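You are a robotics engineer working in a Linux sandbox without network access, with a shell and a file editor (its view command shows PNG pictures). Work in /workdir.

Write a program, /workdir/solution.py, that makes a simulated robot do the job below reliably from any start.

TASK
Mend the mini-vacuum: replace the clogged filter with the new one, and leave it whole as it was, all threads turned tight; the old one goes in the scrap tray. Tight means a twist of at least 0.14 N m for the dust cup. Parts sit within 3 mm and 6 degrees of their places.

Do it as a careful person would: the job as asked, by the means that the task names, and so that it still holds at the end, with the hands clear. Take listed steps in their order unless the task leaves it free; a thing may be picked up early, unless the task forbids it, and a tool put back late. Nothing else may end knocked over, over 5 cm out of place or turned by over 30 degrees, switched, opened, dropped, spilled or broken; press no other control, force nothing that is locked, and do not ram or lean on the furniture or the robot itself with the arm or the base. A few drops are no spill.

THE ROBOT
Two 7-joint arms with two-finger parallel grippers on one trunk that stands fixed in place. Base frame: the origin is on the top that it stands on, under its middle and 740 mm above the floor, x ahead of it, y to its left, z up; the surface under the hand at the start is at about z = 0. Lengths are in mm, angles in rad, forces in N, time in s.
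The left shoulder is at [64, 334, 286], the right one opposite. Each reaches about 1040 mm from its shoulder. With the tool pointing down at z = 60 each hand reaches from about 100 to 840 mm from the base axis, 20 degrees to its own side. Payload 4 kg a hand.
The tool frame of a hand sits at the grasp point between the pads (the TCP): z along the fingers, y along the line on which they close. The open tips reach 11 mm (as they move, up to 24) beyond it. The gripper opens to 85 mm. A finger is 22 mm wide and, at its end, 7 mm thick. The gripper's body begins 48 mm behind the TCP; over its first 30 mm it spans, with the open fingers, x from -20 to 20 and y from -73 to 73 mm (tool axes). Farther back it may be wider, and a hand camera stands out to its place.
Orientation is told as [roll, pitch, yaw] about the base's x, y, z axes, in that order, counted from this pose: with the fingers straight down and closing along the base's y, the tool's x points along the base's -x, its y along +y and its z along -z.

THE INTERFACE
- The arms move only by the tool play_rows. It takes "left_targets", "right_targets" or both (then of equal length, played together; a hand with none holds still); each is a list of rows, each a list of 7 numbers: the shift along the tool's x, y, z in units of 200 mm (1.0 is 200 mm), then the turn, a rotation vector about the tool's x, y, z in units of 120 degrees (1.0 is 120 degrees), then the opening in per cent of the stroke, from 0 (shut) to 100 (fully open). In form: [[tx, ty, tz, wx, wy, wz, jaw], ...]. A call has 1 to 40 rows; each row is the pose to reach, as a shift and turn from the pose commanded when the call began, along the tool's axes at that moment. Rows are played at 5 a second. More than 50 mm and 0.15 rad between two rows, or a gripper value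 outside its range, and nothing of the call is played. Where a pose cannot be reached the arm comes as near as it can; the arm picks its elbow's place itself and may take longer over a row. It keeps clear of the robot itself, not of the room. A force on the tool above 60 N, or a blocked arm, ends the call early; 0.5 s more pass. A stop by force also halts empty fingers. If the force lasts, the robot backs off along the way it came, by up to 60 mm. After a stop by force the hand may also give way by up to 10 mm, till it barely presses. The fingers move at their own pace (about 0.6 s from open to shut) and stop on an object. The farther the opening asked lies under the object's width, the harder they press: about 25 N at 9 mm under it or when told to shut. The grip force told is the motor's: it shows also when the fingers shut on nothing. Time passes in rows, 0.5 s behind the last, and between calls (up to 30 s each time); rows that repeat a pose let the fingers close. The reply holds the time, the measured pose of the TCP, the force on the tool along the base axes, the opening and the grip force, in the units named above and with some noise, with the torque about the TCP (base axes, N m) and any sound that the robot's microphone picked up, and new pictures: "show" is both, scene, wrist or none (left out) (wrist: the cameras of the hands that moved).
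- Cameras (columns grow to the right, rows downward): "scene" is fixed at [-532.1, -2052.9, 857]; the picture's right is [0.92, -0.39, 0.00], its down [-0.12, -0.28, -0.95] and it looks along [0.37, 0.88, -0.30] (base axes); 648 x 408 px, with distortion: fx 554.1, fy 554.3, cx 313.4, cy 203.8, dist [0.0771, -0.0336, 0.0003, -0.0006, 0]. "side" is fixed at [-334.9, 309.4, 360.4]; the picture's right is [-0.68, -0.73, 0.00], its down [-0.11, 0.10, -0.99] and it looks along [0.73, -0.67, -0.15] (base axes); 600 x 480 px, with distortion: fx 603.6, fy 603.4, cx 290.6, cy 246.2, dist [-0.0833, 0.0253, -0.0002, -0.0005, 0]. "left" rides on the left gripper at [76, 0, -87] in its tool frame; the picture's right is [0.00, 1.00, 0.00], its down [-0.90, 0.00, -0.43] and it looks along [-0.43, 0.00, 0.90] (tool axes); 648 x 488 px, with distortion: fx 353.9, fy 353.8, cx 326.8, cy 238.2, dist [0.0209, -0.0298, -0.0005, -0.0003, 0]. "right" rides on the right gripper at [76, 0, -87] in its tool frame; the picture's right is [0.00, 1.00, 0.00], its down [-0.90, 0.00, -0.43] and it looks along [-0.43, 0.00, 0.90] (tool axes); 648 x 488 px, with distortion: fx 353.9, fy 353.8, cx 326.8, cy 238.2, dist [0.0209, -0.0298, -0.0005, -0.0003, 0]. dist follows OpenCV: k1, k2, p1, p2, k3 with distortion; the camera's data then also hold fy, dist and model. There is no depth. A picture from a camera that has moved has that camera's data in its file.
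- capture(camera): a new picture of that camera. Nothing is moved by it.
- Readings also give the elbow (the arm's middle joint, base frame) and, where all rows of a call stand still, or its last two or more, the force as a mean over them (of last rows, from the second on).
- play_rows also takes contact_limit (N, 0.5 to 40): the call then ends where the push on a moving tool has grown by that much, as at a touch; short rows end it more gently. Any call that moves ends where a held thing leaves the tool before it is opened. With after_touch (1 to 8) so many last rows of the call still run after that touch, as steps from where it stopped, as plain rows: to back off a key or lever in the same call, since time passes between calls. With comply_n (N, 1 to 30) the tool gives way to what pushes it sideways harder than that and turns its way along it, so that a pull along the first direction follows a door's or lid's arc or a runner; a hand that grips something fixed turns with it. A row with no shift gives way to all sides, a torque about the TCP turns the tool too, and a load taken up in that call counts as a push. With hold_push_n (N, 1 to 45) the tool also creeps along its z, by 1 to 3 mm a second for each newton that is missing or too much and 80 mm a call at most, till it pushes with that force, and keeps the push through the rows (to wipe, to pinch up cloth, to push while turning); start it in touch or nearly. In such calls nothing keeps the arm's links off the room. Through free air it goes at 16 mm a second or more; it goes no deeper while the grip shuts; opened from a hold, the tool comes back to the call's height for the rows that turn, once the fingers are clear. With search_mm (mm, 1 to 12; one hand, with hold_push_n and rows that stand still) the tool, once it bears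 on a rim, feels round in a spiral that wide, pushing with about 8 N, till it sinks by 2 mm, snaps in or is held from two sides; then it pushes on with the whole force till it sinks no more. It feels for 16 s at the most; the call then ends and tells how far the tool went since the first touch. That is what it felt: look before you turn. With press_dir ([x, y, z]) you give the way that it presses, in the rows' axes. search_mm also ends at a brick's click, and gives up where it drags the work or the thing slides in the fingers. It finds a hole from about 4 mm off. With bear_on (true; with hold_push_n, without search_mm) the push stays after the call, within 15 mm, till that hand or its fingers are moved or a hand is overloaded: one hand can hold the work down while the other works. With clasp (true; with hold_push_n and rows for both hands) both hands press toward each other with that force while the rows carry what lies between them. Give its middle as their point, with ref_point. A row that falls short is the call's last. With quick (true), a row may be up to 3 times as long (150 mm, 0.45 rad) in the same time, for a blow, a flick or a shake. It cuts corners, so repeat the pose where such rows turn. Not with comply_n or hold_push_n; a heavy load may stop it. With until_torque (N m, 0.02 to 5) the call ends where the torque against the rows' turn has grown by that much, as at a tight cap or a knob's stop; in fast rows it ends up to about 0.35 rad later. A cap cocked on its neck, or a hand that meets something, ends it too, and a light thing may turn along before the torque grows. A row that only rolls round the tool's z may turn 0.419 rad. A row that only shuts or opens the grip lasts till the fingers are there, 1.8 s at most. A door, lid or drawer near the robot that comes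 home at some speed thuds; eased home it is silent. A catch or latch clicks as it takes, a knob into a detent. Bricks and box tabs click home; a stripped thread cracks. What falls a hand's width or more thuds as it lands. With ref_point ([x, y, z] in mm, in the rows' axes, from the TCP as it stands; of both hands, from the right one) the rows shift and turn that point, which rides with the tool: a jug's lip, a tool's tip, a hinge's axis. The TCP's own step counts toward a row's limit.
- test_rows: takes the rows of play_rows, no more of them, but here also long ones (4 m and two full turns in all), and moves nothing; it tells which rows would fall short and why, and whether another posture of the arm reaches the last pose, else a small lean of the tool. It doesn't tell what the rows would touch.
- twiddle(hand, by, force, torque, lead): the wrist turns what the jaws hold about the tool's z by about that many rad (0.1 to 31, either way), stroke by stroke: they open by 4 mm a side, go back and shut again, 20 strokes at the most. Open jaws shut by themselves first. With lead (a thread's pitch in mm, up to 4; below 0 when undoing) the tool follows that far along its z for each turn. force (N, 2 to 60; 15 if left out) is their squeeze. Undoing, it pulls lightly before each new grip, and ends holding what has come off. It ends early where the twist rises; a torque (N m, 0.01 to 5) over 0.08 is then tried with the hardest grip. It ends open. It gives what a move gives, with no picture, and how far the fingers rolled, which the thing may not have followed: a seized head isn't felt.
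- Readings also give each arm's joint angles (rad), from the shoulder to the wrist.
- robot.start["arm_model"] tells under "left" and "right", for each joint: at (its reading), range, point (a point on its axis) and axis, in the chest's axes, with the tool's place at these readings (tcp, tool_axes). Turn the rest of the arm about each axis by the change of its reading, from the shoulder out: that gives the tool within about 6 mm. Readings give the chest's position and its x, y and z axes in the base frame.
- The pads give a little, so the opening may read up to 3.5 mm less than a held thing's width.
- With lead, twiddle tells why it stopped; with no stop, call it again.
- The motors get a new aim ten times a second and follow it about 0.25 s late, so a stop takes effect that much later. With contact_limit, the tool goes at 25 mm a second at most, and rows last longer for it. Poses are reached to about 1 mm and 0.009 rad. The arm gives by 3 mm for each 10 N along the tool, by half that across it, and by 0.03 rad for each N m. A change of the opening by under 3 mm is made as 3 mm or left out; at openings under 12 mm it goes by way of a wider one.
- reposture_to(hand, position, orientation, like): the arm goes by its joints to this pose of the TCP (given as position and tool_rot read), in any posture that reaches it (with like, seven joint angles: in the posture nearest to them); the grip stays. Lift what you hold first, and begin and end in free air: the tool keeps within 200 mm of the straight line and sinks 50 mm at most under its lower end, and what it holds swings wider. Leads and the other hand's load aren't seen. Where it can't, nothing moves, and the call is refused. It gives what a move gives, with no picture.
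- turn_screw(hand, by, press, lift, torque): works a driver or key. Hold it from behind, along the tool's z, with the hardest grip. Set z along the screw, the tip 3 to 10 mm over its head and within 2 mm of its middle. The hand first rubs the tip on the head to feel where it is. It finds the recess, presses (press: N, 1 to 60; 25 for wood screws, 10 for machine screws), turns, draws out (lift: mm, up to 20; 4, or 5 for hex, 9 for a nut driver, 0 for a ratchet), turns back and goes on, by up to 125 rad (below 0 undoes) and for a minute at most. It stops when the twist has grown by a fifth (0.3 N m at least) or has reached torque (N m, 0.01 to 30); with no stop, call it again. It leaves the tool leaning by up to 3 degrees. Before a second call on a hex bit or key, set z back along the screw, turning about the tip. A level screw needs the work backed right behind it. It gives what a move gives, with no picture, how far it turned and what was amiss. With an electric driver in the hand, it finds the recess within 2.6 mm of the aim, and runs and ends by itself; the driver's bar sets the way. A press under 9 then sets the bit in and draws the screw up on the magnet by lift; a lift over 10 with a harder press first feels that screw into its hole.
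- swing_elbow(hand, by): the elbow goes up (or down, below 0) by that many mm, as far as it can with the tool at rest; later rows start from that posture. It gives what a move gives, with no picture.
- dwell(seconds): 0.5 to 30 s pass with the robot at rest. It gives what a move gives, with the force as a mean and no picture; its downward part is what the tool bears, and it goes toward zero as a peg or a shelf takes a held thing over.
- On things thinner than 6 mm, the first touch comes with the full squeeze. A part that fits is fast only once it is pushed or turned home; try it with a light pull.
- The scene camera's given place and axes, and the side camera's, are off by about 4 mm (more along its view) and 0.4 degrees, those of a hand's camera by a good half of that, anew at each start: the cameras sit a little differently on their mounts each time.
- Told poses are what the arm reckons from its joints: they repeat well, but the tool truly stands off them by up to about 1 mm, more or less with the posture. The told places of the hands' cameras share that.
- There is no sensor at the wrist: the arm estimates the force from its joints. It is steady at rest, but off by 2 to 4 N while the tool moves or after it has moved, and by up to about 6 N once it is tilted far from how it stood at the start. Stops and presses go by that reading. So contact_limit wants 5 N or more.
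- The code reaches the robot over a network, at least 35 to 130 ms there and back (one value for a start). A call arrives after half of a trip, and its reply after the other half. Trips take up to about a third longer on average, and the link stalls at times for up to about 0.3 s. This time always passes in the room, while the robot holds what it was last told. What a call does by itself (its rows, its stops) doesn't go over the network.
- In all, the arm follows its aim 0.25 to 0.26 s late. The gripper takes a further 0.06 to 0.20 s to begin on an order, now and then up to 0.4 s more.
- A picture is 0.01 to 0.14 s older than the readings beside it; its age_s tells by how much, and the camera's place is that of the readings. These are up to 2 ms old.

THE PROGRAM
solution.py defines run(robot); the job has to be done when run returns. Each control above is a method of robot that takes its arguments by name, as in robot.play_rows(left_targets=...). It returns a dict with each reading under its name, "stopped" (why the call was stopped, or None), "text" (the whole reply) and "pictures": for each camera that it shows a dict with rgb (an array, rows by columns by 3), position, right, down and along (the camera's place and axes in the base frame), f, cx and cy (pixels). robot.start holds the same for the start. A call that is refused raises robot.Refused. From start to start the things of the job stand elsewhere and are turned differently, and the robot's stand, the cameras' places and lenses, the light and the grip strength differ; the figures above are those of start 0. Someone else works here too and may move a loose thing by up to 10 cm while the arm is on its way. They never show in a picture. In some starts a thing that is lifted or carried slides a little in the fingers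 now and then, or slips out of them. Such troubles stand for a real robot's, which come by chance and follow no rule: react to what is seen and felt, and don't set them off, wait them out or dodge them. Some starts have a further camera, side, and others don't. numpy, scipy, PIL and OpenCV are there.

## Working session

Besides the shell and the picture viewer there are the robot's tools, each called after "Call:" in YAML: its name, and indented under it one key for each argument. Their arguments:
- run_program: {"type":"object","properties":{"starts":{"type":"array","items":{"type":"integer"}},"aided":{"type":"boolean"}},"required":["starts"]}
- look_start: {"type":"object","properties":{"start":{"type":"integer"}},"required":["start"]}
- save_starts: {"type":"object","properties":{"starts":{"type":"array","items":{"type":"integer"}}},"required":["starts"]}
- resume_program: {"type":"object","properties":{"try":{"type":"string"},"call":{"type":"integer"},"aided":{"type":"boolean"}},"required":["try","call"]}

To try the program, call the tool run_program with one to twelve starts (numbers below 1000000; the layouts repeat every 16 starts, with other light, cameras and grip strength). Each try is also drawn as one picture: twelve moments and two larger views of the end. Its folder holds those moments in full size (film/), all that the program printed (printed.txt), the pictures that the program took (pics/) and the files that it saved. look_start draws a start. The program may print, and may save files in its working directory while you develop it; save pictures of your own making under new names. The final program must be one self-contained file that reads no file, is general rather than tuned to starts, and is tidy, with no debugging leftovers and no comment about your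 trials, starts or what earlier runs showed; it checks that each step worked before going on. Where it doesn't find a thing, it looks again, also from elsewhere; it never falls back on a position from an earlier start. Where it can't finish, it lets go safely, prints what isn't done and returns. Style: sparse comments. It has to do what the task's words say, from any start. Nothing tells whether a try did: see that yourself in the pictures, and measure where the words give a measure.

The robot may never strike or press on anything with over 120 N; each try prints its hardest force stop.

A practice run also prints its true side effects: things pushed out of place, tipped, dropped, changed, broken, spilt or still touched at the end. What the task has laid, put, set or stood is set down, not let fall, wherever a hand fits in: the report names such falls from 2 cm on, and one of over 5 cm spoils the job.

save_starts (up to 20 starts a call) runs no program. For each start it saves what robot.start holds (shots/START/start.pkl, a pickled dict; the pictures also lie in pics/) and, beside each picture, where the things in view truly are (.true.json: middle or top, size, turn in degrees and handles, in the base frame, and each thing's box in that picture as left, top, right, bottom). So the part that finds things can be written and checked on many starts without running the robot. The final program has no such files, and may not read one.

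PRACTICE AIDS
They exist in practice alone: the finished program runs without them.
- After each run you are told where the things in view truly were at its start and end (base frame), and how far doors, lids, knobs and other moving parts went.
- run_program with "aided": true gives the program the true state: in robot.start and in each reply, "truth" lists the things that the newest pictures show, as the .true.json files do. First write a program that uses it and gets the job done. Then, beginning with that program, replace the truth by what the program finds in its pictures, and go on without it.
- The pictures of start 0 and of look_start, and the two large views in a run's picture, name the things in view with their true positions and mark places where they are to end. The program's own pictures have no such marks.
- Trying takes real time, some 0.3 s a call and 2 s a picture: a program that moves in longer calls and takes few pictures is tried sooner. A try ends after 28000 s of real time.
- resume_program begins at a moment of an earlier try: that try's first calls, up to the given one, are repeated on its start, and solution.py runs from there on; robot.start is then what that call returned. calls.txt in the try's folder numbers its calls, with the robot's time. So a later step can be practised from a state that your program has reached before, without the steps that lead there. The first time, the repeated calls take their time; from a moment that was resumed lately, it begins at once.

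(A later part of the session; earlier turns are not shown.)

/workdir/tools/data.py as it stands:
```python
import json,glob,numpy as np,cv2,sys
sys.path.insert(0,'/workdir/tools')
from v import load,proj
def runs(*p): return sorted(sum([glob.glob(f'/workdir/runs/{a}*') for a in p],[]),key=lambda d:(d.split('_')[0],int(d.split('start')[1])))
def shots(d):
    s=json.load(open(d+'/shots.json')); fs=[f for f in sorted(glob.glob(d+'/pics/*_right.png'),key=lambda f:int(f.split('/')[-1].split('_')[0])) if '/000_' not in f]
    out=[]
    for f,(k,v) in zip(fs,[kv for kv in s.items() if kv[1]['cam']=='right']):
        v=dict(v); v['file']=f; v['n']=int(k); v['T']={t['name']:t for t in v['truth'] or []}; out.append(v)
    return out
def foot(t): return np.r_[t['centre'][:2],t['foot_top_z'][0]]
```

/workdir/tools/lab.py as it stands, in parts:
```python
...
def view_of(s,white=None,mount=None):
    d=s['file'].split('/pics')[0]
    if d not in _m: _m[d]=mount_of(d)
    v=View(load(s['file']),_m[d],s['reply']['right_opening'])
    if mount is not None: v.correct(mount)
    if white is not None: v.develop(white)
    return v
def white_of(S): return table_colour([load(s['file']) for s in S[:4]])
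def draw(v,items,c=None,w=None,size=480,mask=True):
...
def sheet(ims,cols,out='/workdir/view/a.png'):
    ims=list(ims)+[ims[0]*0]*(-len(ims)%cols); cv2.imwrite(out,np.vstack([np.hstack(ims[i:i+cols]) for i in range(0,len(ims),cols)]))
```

```bash
cd /workdir; cat tools/lab.py tools/fake.py tools/sum.py
```

```text
"""offline vision bench"""
import sys,types,time; sys.path.insert(0,'/workdir/tools')
from data import *
def src(*names): return ''.join(open(f'/workdir/src/{n}.py').read() for n in names)
m=types.ModuleType('sol'); sys.modules['sol']=m; G=m.__dict__
import os
exec(compile(src('core','sight','parts',*(['eyes'] if os.path.exists('/workdir/src/eyes.py') else [])),'sol','exec'),G)
globals().update({k:v for k,v in G.items() if not k.startswith('__')})
np.set_printoptions(precision=2,suppress=True,linewidth=200)
def mount_of(d):
    p=load(d+'/pics/000_right.png'); s=shots(d)[0]; p=load(s['file']); r=s['reply']; R=Rotation.from_euler('xyz',r['right_tool_rot']).as_matrix()@DOWNWARD
    return (p['position']-r['right_position'])@R,R.T@camera_axes(p)
_m={}
def view_of(s,white=None,mount=None):
    d=s['file'].split('/pics')[0]
    if d not in _m: _m[d]=mount_of(d)
    v=View(load(s['file']),_m[d],s['reply']['right_opening'])
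    if mount is not None: v.correct(mount)
    if white is not None: v.develop(white)
    return v
def white_of(S): return table_colour([load(s['file']) for s in S[:4]])
def draw(v,items,c=None,w=None,size=480,mask=True):
    im=(255*(v.picture['rgb'][:,:,::-1]/255.)**.65).astype(np.uint8).copy()
    if mask: im[(cv2.dilate(v.clear,np.ones((3,3)))-v.clear)>0]=(255,0,255)
    if c is None: o=np.zeros(2); k=1
    else:
        u=v.project(np.asarray(c,float)).round().astype(int); u=np.clip(u,0,[647,487]); im=cv2.copyMakeBorder(im,300,300,300,300,0)[u[1]+300-w:u[1]+300+w,u[0]+300-w:u[0]+300+w]; k=size/(2*w); o=u-w-.5
        im=cv2.resize(im,(size,size),interpolation=cv2.INTER_CUBIC)
    for look,f,a in items:
        P,T,W=look.edges(np.array([f],float),np.array([a],float),v.eye)
        for p,x in zip((v.project(P[0])-o)*k-.5,W[0]):
            if x>.1: cv2.circle(im,tuple((p*16).round().astype(int)),20 if k>1.5 else 10,(0,255,0),-1,cv2.LINE_AA,4)
    return im
def sheet(ims,cols,out='/workdir/view/a.png'):
    ims=list(ims)+[ims[0]*0]*(-len(ims)%cols); cv2.imwrite(out,np.vstack([np.hstack(ims[i:i+cols]) for i in range(0,len(ims),cols)]))
"""kinematic stand-in for planner tests: python3 tools/fake.py [layouts...] (uses truth build)"""
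import sys,pickle,json,glob,numpy as np,time,traceback
from scipy.spatial.transform import Rotation as Rot
R0=np.diag([-1.,1,-1])
def src(*names): return ''.join(open(f'/workdir/src/{n}.py').read() for n in names)
G={'__name__':'sol'}; 
import types; m=types.ModuleType('sol'); sys.modules['sol']=m; G=m.__dict__
exec(compile(src('core','parts','truth_eyes','job'),'sol','exec'),G)
def layout(i):
    T={}
    for f in glob.glob(f'/workdir/shots/{i}/pics/*.true.json'):
        for t in json.load(open(f))['things']: T[t['name']]=t
    return T['vacuum motor unit']['centre'][:2],T['new filter']['centre'][:2],T['scrap']['top'][:2]+[T['scrap']['yaw']]
class Fake:
    class Refused(Exception): pass
    def __init__(s,i,V,F,T):
        s.start=pickle.load(open(f'/workdir/shots/{i}/start.pkl','rb')); s.T=T; s.V=V
        s.p={h:np.array(s.start[h+'_position']) for h in('left','right')}; s.R={h:np.eye(3)@R0 for h in s.p}; s.o={h:85. for h in s.p}
        s.things={'dust cup':[np.r_[V,118.],56,85],'mesh shroud':[np.r_[V,118.],43,42],'foam sleeve':[np.r_[V,118.],35,40],'clogged filter':[np.r_[V,110.],26,50],'new filter':[np.r_[F,0.],26,50]}
        s.held=None; s.log=[]; s.n=0
    def reply(s,text='',stopped=None):
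        r={'stopped':stopped,'text':text,'t':0}
        for h in s.p: r.update({h+'_position':list(s.p[h]),h+'_tool_rot':list(Rot.from_matrix(s.R[h]@R0).as_euler('xyz')),h+'_opening':s.o[h],h+'_finger_force':20 if (s.held if h=='right' else s.o[h]==55) else 0,h+'_ft_force':[0,0,0],h+'_ft_torque':[0,0,0]})
        return r
    def test_rows(s,**k): return {'text':''}
    def play_rows(s,**k):
        s.n+=1
        h='left' if 'left_targets' in k else 'right'; rows=np.array(k[h+'_targets']); p,R=s.p[h],s.R[h]; lp,lR=p,R; stop=None
        assert len(rows)<=40
        for r in rows:
            q=p+R@r[:3]*200; Q=R@Rot.from_rotvec(r[3:6]*np.radians(120)).as_matrix()
            assert np.linalg.norm(q-lp)<50 and np.linalg.norm(Rot.from_matrix(lR.T@Q).as_rotvec())<(0.15 if abs(lR[:,2]@Q[:,2]-1)>1e-6 else .419),'row too long'
            if h=='right' and s.held:
                f=q+Q@s.off; seat={'dust cup':118 if s.tight else 124,'mesh shroud':118,'foam sleeve':118}.get(s.held,110) if np.hypot(*(f[:2]-s.V))<10 else (4 if np.hypot(*(f[:2]-s.T[:2]))<45 else 0)
                if f[2]<seat-.5 and k.get('contact_limit'): q[2]+=seat-f[2]; stop='touch'
                s.things[s.held][0]=q+Q@s.off
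                if s.held=='dust cup' and q[2]>250: s.tight=False
            lp,lR=q,Q
            if stop: break
        s.p[h],s.R[h]=lp,lR; j=rows[-1,6]*.85
        if h=='left': s.o[h]=max(j,55) if lp[2]<110 else j
        elif s.held:
            if j>s.o[h]+2 and j>40: s.log.append(('put',s.held,lp,lR)); s.held=None; s.o[h]=j
        else:
            s.o[h]=j
            for n,(f,w,g) in s.things.items():
                if j<w and np.linalg.norm(f+[0,0,g]-lp)<(8 if n in("dust cup","new filter") else 4): s.held=n; s.off=lR.T@(f-lp); s.o[h]=w; s.log.append(('take',n,lp,lR)); break
        return s.reply(stopped=stop)
    tight=True
    def reposture_to(s,hand,position,orientation,like): s.p[hand]=np.array(position); s.R[hand]=Rot.from_euler('xyz',orientation).as_matrix()@R0; return s.reply()
    def twiddle(s,hand,by,**k):
        dz=-.5; s.tight=by>0; s.p[hand]=s.p[hand]+[0,0,dz]; s.things['dust cup'][0][2]+=dz
        if by>0: s.held=None; s.o[hand]=70
        return s.reply('it has come off its thread and is still held' if by<0 else 'the twist at the wrist rose to the torque asked for')
    def capture(s,camera):
        tr=[{'name':n,'centre':list(f),'foot_top_z':[f[2],0],'tilt':0,'yaw':0} for n,(f,w,g) in s.things.items()]
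        return {'truth':tr+[{'name':'vacuum motor unit','centre':list(s.V)+[0]},{'name':'scrap tray','centre':list(s.T[:2])+[0],'yaw':s.T[2]}]}
def go(i,V,F,T,verbose=True):
    r=Fake(i%16,np.array(V,float),np.array(F,float),np.array(T,float)); t=time.time(); G['print']=lambda *a:None; err=''
    try: G['Job'](r).run()
    except Exception as e: err=repr(e)+(traceback.format_exc() if not isinstance(e,G['Trouble']) else '')
    def f(e):
        k,n,p,R=e; yaw=np.arctan2(-R[0,1],R[1,1]); tilt=np.arctan2(R[0,2]*np.cos(yaw)+R[1,2]*np.sin(yaw),-R[2,2])
        return f"{k[0]}:{n.split()[0][:3]}"+(f"({p[0]-V[0]:.0f},{p[1]-V[1]:.0f})" if np.hypot(*(p[:2]-V))>10 else '')+f"{np.degrees(yaw):.0f}"+(f"/{np.degrees(tilt):.0f}" if abs(tilt)>.02 else '')
    if verbose or err: print(i,V,np.subtract(F,V),np.subtract(T[:2],V),f'{time.time()-t:.1f}s n{r.n}',' '.join(map(f,r.log)),err)
    return r,err
if __name__=='__main__':
    for i in map(int,sys.argv[1:] or range(16)): go(i,*layout(i))
"""anomalies of runs: python3 tools/sum.py 024"""
import sys,glob,re,numpy as np
for d in sorted(sum([glob.glob(f'/workdir/runs/{a}*') for a in sys.argv[1:]],[]),key=lambda d:(d.split('_')[0],int(d.split('start')[1]))):
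    print('==',d.split('/')[-1],open(d+'/printed.txt').read().strip()[-150:])
    last=None
    for l in open(d+'/log.txt'):
        if 'in hand' in l:
            m=re.match(r'\s+in hand (.*) \[(.*)\] *(\S*)',l); n=m[1]; v=np.array(m[2].split(),float)
            if last and last[0]==n and (np.abs(v-last[1]).max()>2.2 or float(m[3] or 0)>1.5): print('   slide',n,last[1],v,m[3],'@',prev[:40].strip())
            last=(n,v)
        elif 'grip<let_go' in l: last=None
        elif 'since the first' in l: print('   search',l.split()[0],l.split('touch:')[1].strip()[:90])
        elif ('stopped' in l and 'TOUCH' not in l and 'twiddle' not in l and not re.search(r'ff[12]\.\d .*left the tool',l)) or 'REFUSED' in l or 'out of reach' in l or 'sound' in l or 'heard' in l: print('  ',re.sub(r' r\[.*?\]','',l.strip())[:210])
        elif ' test ' in l: print('  ',l.strip()[:130])
        elif 'twiddle' in l: print('   tw',l.split('fingers rolled:')[1].strip()[:50])
        elif l[0].isalpha() and not l.startswith(('Traceback',)): print('  ',l.strip()[:120])
        elif ' PIC grasp' in l and len(l.split())>4: print('   moved?',l.strip()[:160])
        prev=l
```

```bash
cd /workdir && cat /tmp/looks.py /tmp/looks2.py; ls /tmp/*.py; ls runs | tail -30
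```

```text
LOOKS={
'dust cup':Lathe((0,131,0,'dark',0),(8,131,0,'dark',0),(16,100,0,'dark',0.5),(16,86,0,'dark',0),(28,77,1.5,None,.3),(28,11,.5,None,.3),(28,0,.5,None,0),(25,0,.3,None,0),(0,0,0,None,0)),
'mesh shroud':Lathe((0,60,0,'orange',0),(19.7,60,1,None,0),(21.5,58,1,'orange',1),(21.5,50,1,None,.7),(21.5,3,.5,None,0),(21.5,0,1,None,0),(19.5,0,.3,None,0),(0,0,0,None,0)),
'foam sleeve':Lathe((0,44,0,None,0),(14,44,1,'blue',0),(17.7,44,1,'blue',1),(17.7,0,1,'blue',0),(14,0,1,None,0),(0,0,0,None,0)),
'clogged filter':Lathe((0,60,0,'tan',0),(12,60,1,None,0),(13,58.5,1,None,0),(13,56,1,'brown',1),(13,10,.5,None,0),(13,8,.7,None,0),(10.5,8,0,None,.5),(10.5,0,.5,'tan',0),(0,0,0,None,0)),
'new filter':Lathe((0,60,0,'white',0),(12,60,1,None,0),(13,58.5,1,None,0),(13,56,1,None,.7),(13,10,.5,None,0),(13,8,.7,None,0),(10.5,8,0,None,.5),(10.5,0,.5,'white',0),(0,0,0,None,0)),
}
XY=np.eye(3)[:2]
def calib(views,V,look,h=195):
    err=np.zeros(6); V=np.array(V,float)
    for reach in (5,2):
        px=[v.project(fit([v],look,np.r_[V,118],UP,XY*reach)[0]+(h-118)*UP) for v in views]
        def res(x):
            for v in views: v.set_mount(x[:6])
            return np.r_[np.ravel([(v.project(np.r_[x[6:],h])-p)*np.linalg.norm(v.eye-np.r_[x[6:],h])/354/.4 for v,p in zip(views,px)]),x[:3]/1.5,x[3:6]/(.17*DEG)]
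        r=least_squares(res,np.r_[err,V],x_scale=[1,1,1,.003,.003,.003,1,1],loss='soft_l1'); res(r.x); err,V=r.x[:6],r.x[6:]
    return err,V,res(r.x)[:-6]*.4
def filter_look(cap,body,w): return Lathe((0,60,0,cap,0),(11.7,60,1,None,0),(13.1,58.6,.7,None,0),(13,55,.7,body,w),(13,12,.4,None,0),(13,8,.7,None,0),(10.7,8,0,None,.5),(10.7,0,.7,cap,0),(0,0,0,None,0))
LOOKS={
'dust cup':Lathe((0,131,0,None,0),(8,131,0,'dark',0),(16.2,100,0,'dark',0.5),(16.2,87.5,.3,'dark',0),(28.2,77.3,1.5,None,.3),(28.2,17,.5,None,.3),(28.2,0,.5,None,0),(25,0,.3,None,0),(0,0,0,None,0)),
'mesh shroud':Lathe((0,60,0,'orange',0),(19.6,60,1,None,0),(21.5,58,1,'orange',1),(21.5,50,1,None,.7),(21.5,8,.5,None,0),(21.5,0,1,None,0),(19.5,0,.3,None,0),(0,0,0,None,0)),
'foam sleeve':Lathe((0,44,0,None,0),(13.6,44,1,'blue',0),(17.55,44,1,'blue',1),(17.55,0,1,'blue',0),(13.6,0,1,None,0),(0,0,0,None,0)),
'clogged filter':filter_look('tan','brown',1),
'new filter':filter_look('white','pale',.7),
'motor':Lathe((11,110,0,None,0),(11,117.6,1,None,0),(22,118,.3,None,0),(22,129,1,None,0),(24.3,129,1,None,0),(24.4,118,1,None,0),(28,118,1,'white',.5),(28,80,0,None,0)),
}
/tmp/a.py
/tmp/col.py
/tmp/looks.py
/tmp/looks2.py
/tmp/mont.py
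/tmp/t1.py
/tmp/t2.py
/tmp/t3.py
/tmp/t4.py
/tmp/t5.py
/tmp/t6.py
/tmp/t7.py
/tmp/tab.py
021_start0
022_start1
022_start2
022_start3
022_start7
023_start7
024_start10
024_start11
024_start12
024_start13
024_start14
024_start15
024_start4
024_start5
024_start6
024_start7
024_start8
024_start9
025_start116
025_start117
025_start118
025_start119
025_start120
025_start121
025_start122
025_start123
025_start124
025_start125
025_start126
025_start127
```

View /workdir/start0/pics/000_side.png

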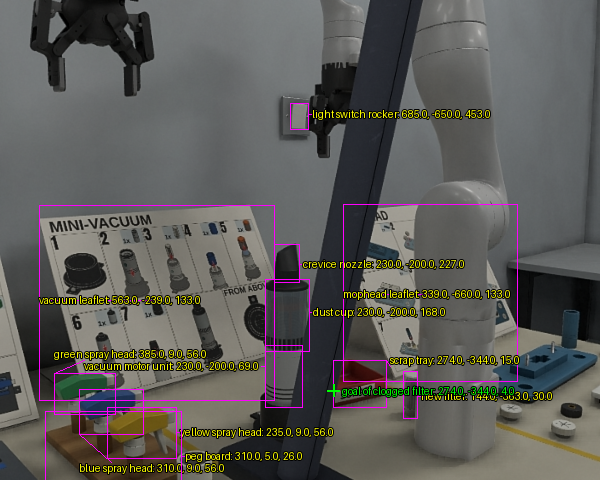

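```bash
cd /tmp && for f in t3 t4 t5 t6 t7; do echo "--- $f"; cat $f.py; done | head -150; cat /workdir/tools/data.py /workdir/tools/mont.py
```

```text
--- t3
import sys,pickle; sys.path.insert(0,'tools')
from lab import *
exec(open('/tmp/looks.py').read())
LOOKS['motor']=Lathe((0,129,0,None,0),(22.2,129,1,None,0),(24,129,1,None,0),(24,118,0,None,0),(28,118,1,'white',1),(28,60,0,None,0))
M=pickle.load(open('/tmp/M.pkl','rb'))
plan={'dust cup':([4,5,6,12,8,11],(12,34),(-4,100)),'mesh shroud':([13,17,38,42,14,16],(14,26),(-4,66)),'foam sleeve':([18,22,33,19,21],(10,22),(-4,50)),'clogged filter':([23,27,24,26],(6,17),(-4,66)),'new filter':([28,32,29,31],(6,17),(-4,66)),'motor':([31,25],(6,48),(0,136))}
acc={}
for d in runs('024','025'):
    S=shots(d); w,err=M[d]; cache={}
    for n,(idx,rr,hh) in plan.items():
        R,Hh=np.meshgrid(np.arange(*rr,.2),np.arange(*hh,.25)[::-1])
        for i in idx:
            if i>=len(S)-3: continue
            s=S[i]; t=s['T'].get(n if n!='motor' else 'vacuum motor unit')
            if t is None or t['tilt']>1: continue
            v=cache.get(i) or cache.setdefault(i,view_of(s,w,err)); f=foot(t)
            if n=='motor': f[2]=0
            if 'feel' in s['who'] and n!='motor': f,_,sc=fit([v],LOOKS[n],f,UP,np.eye(3)*[4,4,2])
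            else: f,_,sc=fit([v],LOOKS[n],f,UP,XY*4)
            e=v.eye-f; a0=np.arctan2(e[1],e[0])
            for key,angs in(('near',np.arange(-66,67,11)),('far',np.arange(100,261,12))):
                tot=0;cnt=0
                for a in a0+angs*DEG:
                    P=f+np.stack([R*np.cos(a),R*np.sin(a),Hh],-1); px=v.project(P); dx,dy=np.moveaxis(unit(v.project(P+[-np.sin(a)*.3,np.cos(a)*.3,0])-px),-1,0); E=sample(v.edges,px); c=sample(v.clear,px)
                    tot=tot+c*(E[...,0]*(dy*dy-dx*dx)-2*E[...,1]*dx*dy); cnt=cnt+c
                A=acc.setdefault((n,key),[0,0,R,Hh]); A[0]=A[0]+tot; A[1]=A[1]+cnt

pickle.dump(acc,open('/tmp/acc.pkl','wb'))
from scipy.ndimage import maximum_filter
ims=[]
for n in plan:
    N,F=acc[n,'near'],acc[n,'far']; a,b=N[0]/(N[1]+3),F[0]/(F[1]+3)
    for key,x in(('near',a),('far',b),('both',(a+b)/2)):
        pk=np.argwhere((x==maximum_filter(x,(9,9)))&(x>.22)); pk=sorted(pk,key=lambda p:-x[tuple(p)])[:9]
        print(n,key,' '.join(f'({N[2][tuple(p)]:.1f},{N[3][tuple(p)]:.1f}):{x[tuple(p)]:.2f}' for p in pk))
    im=(np.clip(np.dstack([b,a*.5+b*.5,a])*1.6,0,1)*255).astype(np.uint8); im=cv2.resize(im,(300,1100),interpolation=cv2.INTER_LINEAR); rr,hh=plan[n][1:]
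    for h in range(0,hh[1],10): cv2.putText(im,'-'+str(h),(0,int((hh[1]-h)/(hh[1]-hh[0])*1100)+4),0,.45,(0,255,0),1)
    for r in range(rr[0],rr[1],2 if n!='motor' else 6): cv2.putText(im,'|'+str(r),(int((r-rr[0])/(rr[1]-rr[0])*300),1095),0,.4,(0,255,0),1)
    ims.append(im)
cv2.imwrite('view/a.png',np.hstack(ims))
--- t4
import sys,pickle; sys.path.insert(0,'tools')
from lab import *
exec(open('/tmp/looks2.py').read())
M=pickle.load(open('/tmp/M.pkl','rb'))
def grid(z,step=5):
    x,y=np.meshgrid(np.arange(40,620,step),np.arange(-600,100,step)); return np.c_[x.ravel(),y.ravel(),np.full(x.size,z)].astype(float)
for d in runs('024','025'):
    S=shots(d); w,err=M[d]; vs=[view_of(s,w) for s in S[:4]]; T={}
    for s in S[:7]: T.update(s['T'])
    t=time.time(); f,_,sc=search(vs,LOOKS['dust cup'],grid(118),UP); o=f"{d[-9:]} V {f[:2]-T['dust cup']['centre'][:2]} {sc:.2f} {time.time()-t:.1f}s"
    g=grid(118); g=g[np.hypot(*(g-f)[:,:2].T)>70]; o+=' next %.2f'%search(vs,LOOKS['dust cup'],g,UP)[2]
    for v in vs: v.set_mount(err)
    t=time.time(); f,_,sc=search(vs,LOOKS['new filter'],grid(0,4),UP); o+=f" F {f[:2]-T['new filter']['centre'][:2]} {sc:.2f} {time.time()-t:.1f}s"
    g=grid(0,4); g=g[np.hypot(*(g-f)[:,:2].T)>25]; f2,_,s2=search(vs,LOOKS['new filter'],g,UP); o+=f" next {s2:.2f} {(f2[:2]-T['dust cup']['centre'][:2]).round()}"
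    g=grid(0,12); a=np.arange(0,180,12)*DEG; t=time.time(); f,u,sc=search(vs,TrayLook(),np.repeat(g,len(a),0),np.tile(np.c_[np.cos(a),np.sin(a),0*a],(len(g),1)))
    o+=f" T {f[:2]-T['scrap tray']['centre'][:2]} {(np.degrees(np.arctan2(u[1],u[0]))-T['scrap tray']['yaw']+90)%180-90:.0f} {sc:.2f} {time.time()-t:.1f}s"
    print(o)
--- t5
import sys,pickle; sys.path.insert(0,'tools')
from lab import *
from collections import defaultdict
exec(open('/tmp/looks2.py').read())
M=pickle.load(open('/tmp/M.pkl','rb'))
seq=['dust cup']*13+sum([[n]*5 for n in('mesh shroud','foam sleeve','clogged filter','new filter','foam sleeve','mesh shroud','dust cup')],[])
R=defaultdict(list); bad=[]; rng=np.random.default_rng(0)
for d in runs('024','025'):
    S=shots(d); w,err=M[d]; off=None
    for i,s in enumerate(S[:48]):
        if i<7 or not s['who']: continue
        n=seq[i]; t=s['T'].get(n)
        if t is None or t['tilt']>3: continue
        v=view_of(s,w,err); f0=foot(t); t0=time.time()
        fitted=f0[2]>100
        if 'feel' in s['who']:
            x,y,z=v.tool.T; g=f0+(off if off is not None else 0)+x*rng.normal()*1.5+z*rng.normal()*2
            scr=[cylinder(np.r_[f0[:2],0],24,129)] if abs(f0[2]-115)<8 and fitted else []
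            f,u,sc=fit([v],LOOKS[n],g,UP,np.array([x*4,z*6,y*1]),[y*4*DEG],v.tcp,scr)
            e=(f-f0-off); key=(n,'hand',s['who'].split('<')[1]); R[key].append([e@np.cross(y,UP),e@y,e[2],np.degrees(u@np.cross(y,UP)),((f+u*(v.tcp[2]-f[2]))-v.tcp)@y,sc,time.time()-t0])
            if abs(e[:2]).max()>2.2 or abs(e[2])>2.5 or sc<.45: bad.append((d,i,v,LOOKS[n],f,u,sc,e))
        else:
            scr=[cylinder(np.r_[f0[:2],0],24,129)] if fitted and n!='dust cup' else []
            if fitted and n=='clogged filter' and i<23: scr.append(cylinder(np.r_[f0[:2],118],17,44))
            f,u,sc=fit([v],LOOKS[n],f0+np.r_[rng.normal(size=2)*2,0],UP,LEVEL*6,screens=scr); off=f-f0
            f3,_,s3=fit([v],LOOKS[n],f,UP,np.eye(3)*[3,3,6],screens=scr)
            R[n,'gate',fitted].append([off[0],off[1],f3[2]-f0[2],0,0,sc,time.time()-t0])
            if abs(off).max()>3.3 or sc<.45: bad.append((d,i,v,LOOKS[n],f,u,sc,off))
for k,x in sorted(R.items(),key=str):
    x=np.array(x); print(f'{str(k):44s} n{len(x):3d} mean',x[:,:5].mean(0),'sd',x[:,:5].std(0),'score',np.percentile(x[:,5],[0,50]),'t%.2f'%x[:,6].mean())
print(len(bad))
for b in bad[:16]: print(b[0][-9:],b[1],'%.2f'%b[6],b[7])
if bad: sheet([draw(b[2],[b[3:6]],b[4]+35*b[5],130,400) for b in bad[:15]],5)
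--- t6
import sys,pickle; sys.path.insert(0,'tools')
from lab import *
from collections import defaultdict
exec(open('/tmp/looks2.py').read())
M=pickle.load(open('/tmp/M.pkl','rb'))
R=defaultdict(list); ims=[]; rng=np.random.default_rng(0)
for d in runs('024','025'):
    S=shots(d); w,err=M[d]; ys=[]
    for i,n,tn in((31,'new filter','motor'),(36,'foam sleeve','new filter'),(41,'mesh shroud','motor'),(46,'dust cup','motor')):
        if i>=len(S) or S[i]['who']!='feel_in_hand<lower': continue
        s=S[i]; v=view_of(s,w,err); f0=foot(s['T'][n]); x,y,z=v.tool.T; X=np.cross(y,UP)
        f,u,sc=fit([v],LOOKS[n],f0+x*rng.normal()*1.5+z*rng.normal()*2,UP,np.array([x*4,z*6,y*2.5]),[y*4*DEG],v.tcp)
        ys.append(((f+u*(v.tcp[2]-f[2]))-v.tcp)@y)
        scr=[cylinder(f,{'new filter':13,'foam sleeve':19,'mesh shroud':21.5,'dust cup':28}[n],60,u)]
        if n=='dust cup': s=S[42]; v=view_of(s,w,err); scr=[]
        g0=foot(s['T']['new filter']) if tn!='motor' else np.r_[s['T']['vacuum motor unit']['centre'][:2],0.]
        if n=='mesh shroud': scr+=[cylinder(g0+118*UP,17.5,44),cylinder(g0+118*UP,13,52)]
        if n=='dust cup': scr+=[cylinder(g0+118*UP,21.2,60)]
        if n=='foam sleeve': scr+=[cylinder(g0*[1,1,0],24,129)]
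        g,_,sg=fit([v],LOOKS[tn],g0+np.r_[rng.normal(size=2),0],UP,LEVEL*4,screens=scr)
        e=(f-f0)-(g-g0); R[n].append([e@X,e@y,f[2]-f0[2],np.degrees(u@X),sc,sg])
        if abs(e[:2]).max()>1.9 or sg<.35: ims.append(draw(v,[(LOOKS[tn],g,UP)]+[(LOOKS[n],f,u)]*(n!='dust cup'),f+[0,0,-10],150,480)); print(d[-9:],n,e,sc,sg)
    if d[-1] in '147': print(d[-9:],'y in hand',np.array(ys),err[:3])
for k,x in R.items():
    x=np.array(x); print(f'{k:14s} n{len(x):3d} mean',x[:,:4].mean(0),'sd',x[:,:4].std(0),'score',np.percentile(x[:,4],[0,50]),np.percentile(x[:,5],[0,50]))
if ims: sheet(ims[:8],4)
--- t7
import sys,pickle; sys.path.insert(0,'tools')
from lab import *
from collections import defaultdict
exec(open('/tmp/looks2.py').read())
M=pickle.load(open('/tmp/M.pkl','rb'))
R=defaultdict(list); rng=np.random.default_rng(0)
SL=((0,44,0,None,0),(13.6,44,1,'blue',0),(17.55,44,1,'blue',1),(17.55,0,1,'blue',0),(13.6,0,1,None,0),(0,0,0,None,0))
for d in runs('024','025'):
    S=shots(d); w,err=M[d]
    if len(S)<40: continue
    for i,j,n,looks in((33,35,'foam sleeve',{f'oval{a},{b}':Lathe(*SL,oval=(a,b)) for a,b in((1,1),(1,.93),(1.03,.93),(1.06,.93),(1.06,.9),(1.03,.95))}),(18,20,'foam sleeve',0),(28,30,'new filter',0),(38,40,'mesh shroud',0),(43,45,'dust cup',0),(7,10,'dust cup',0),(23,25,'clogged filter',0)):
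        if j>=len(S)-2 or n not in S[j]['T'] or S[j]['T'][n]['tilt']>0 or S[j]['who']!='feel_in_hand<lift': continue
        v=view_of(S[i],w,err); f0=foot(S[i]['T'][n]); g,_,_=fit([v],LOOKS[n],f0,UP,np.eye(3)*[4,4,3]); off=g-f0
        v=view_of(S[j],w,err); f0=foot(S[j]['T'][n]); x,y,z=v.tool.T; X=np.cross(y,UP)
        for k,L in (looks or {n+str(j):LOOKS[n]}).items():
            t=time.time(); f,u,sc=fit([v],L,f0+off+x*rng.normal()*1.5+z*rng.normal()*2,UP,np.array([x*4,z*6,y*1.5]),[y*4*DEG],v.tcp); e=f-f0-off
            R[k].append([e@X,e@y,e[2],np.degrees(u@X),sc,time.time()-t])
    for i in(25,31):
        s=S[i]; v=view_of(s,w,err); g0=np.r_[s['T']['vacuum motor unit']['centre'][:2],0.]; X=np.cross(v.tool[:,1],UP); t=time.time()
        g,_,sg=fit([v],LOOKS['motor'],g0+np.r_[rng.normal(size=2),0],UP,np.eye(3)*[4,4,3]); n='clogged filter' if i==25 else 'new filter'; k=23 if i==25 else 32
        f0=foot(S[k]['T'][n]); f,_,_=fit([view_of(S[k],w,err)],LOOKS[n],f0,UP,np.eye(3)*[4,4,3],screens=[cylinder(g0,24,129)]); e=(g-g0)-(f-f0)
        R['motor-filter'].append([e@X,e@v.tool[:,1],e[2],0,sg,time.time()-t])
for k,x in R.items():
    x=np.array(x); print(f'{k:17s} n{len(x):3d} mean',x[:,:4].mean(0),'sd',x[:,:4].std(0),'score',np.percentile(x[:,4],[0,50]),'t%.2f'%x[:,5].mean())
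import json,glob,numpy as np,cv2,sys
sys.path.insert(0,'/workdir/tools')
from v import load,proj
def runs(*p): return sorted(sum([glob.glob(f'/workdir/runs/{a}*') for a in p],[]),key=lambda d:(d.split('_')[0],int(d.split('start')[1])))
def shots(d):
    s=json.load(open(d+'/shots.json')); fs=[f for f in sorted(glob.glob(d+'/pics/*_right.png'),key=lambda f:int(f.split('/')[-1].split('_')[0])) if '/000_' not in f]
    out=[]
    for f,(k,v) in zip(fs,[kv for kv in s.items() if kv[1]['cam']=='right']):
        v=dict(v); v['file']=f; v['n']=int(k); v['T']={t['name']:t for t in v['truth'] or []}; out.append(v)
    return out
def foot(t): return np.r_[t['centre'][:2],t['foot_top_z'][0]]
import cv2, numpy as np, sys
def mont(files,out,cols=4,w=480,h=360):
    ims=[]
    for f in files:
        im=cv2.imread(f)
        if im is None: im=np.zeros((h,w,3),np.uint8)
        s=min(w/im.shape[1],h/im.shape[0]); im=cv2.resize(im,None,fx=s,fy=s,interpolation=cv2.INTER_AREA if s<1 else cv2.INTER_CUBIC)
        c=np.zeros((h,w,3),np.uint8); c[:min(h,im.shape[0]),:min(w,im.shape[1])]=im[:h,:w]
        cv2.putText(c,f[-32:],(4,14),0,0.45,(0,255,255),1)
        ims.append(c)
    while len(ims)%cols: ims.append(np.zeros((h,w,3),np.uint8))
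    cv2.imwrite(out,np.vstack([np.hstack(ims[i:i+cols]) for i in range(0,len(ims),cols)]))
if __name__=='__main__':
    mont(sys.argv[5:],sys.argv[1],int(sys.argv[2]),int(sys.argv[3]),int(sys.argv[4]))
```

```bash
cd /workdir && python3 - <<'E'
import sys; sys.path.insert(0,'tools')
from lab import *
d='/workdir/runs/024_start5'; S=shots(d)
ims=[cv2.resize(draw(view_of(s,white_of(S)),[],mask=False),(486,366)) for s in S[:12]]
sheet(ims,4)
print([s['who'] for s in S[:14]])
E
```

```text
['survey', 'survey', 'survey', 'survey', 'calibrate', 'calibrate', 'calibrate', 'grasp<unscrew', 'feel_in_hand<grasp', 'feel_in_hand<unscrew', 'feel_in_hand<lift', 'feel_in_hand<lower', 'let_go<put', 'grasp<transfer']
```

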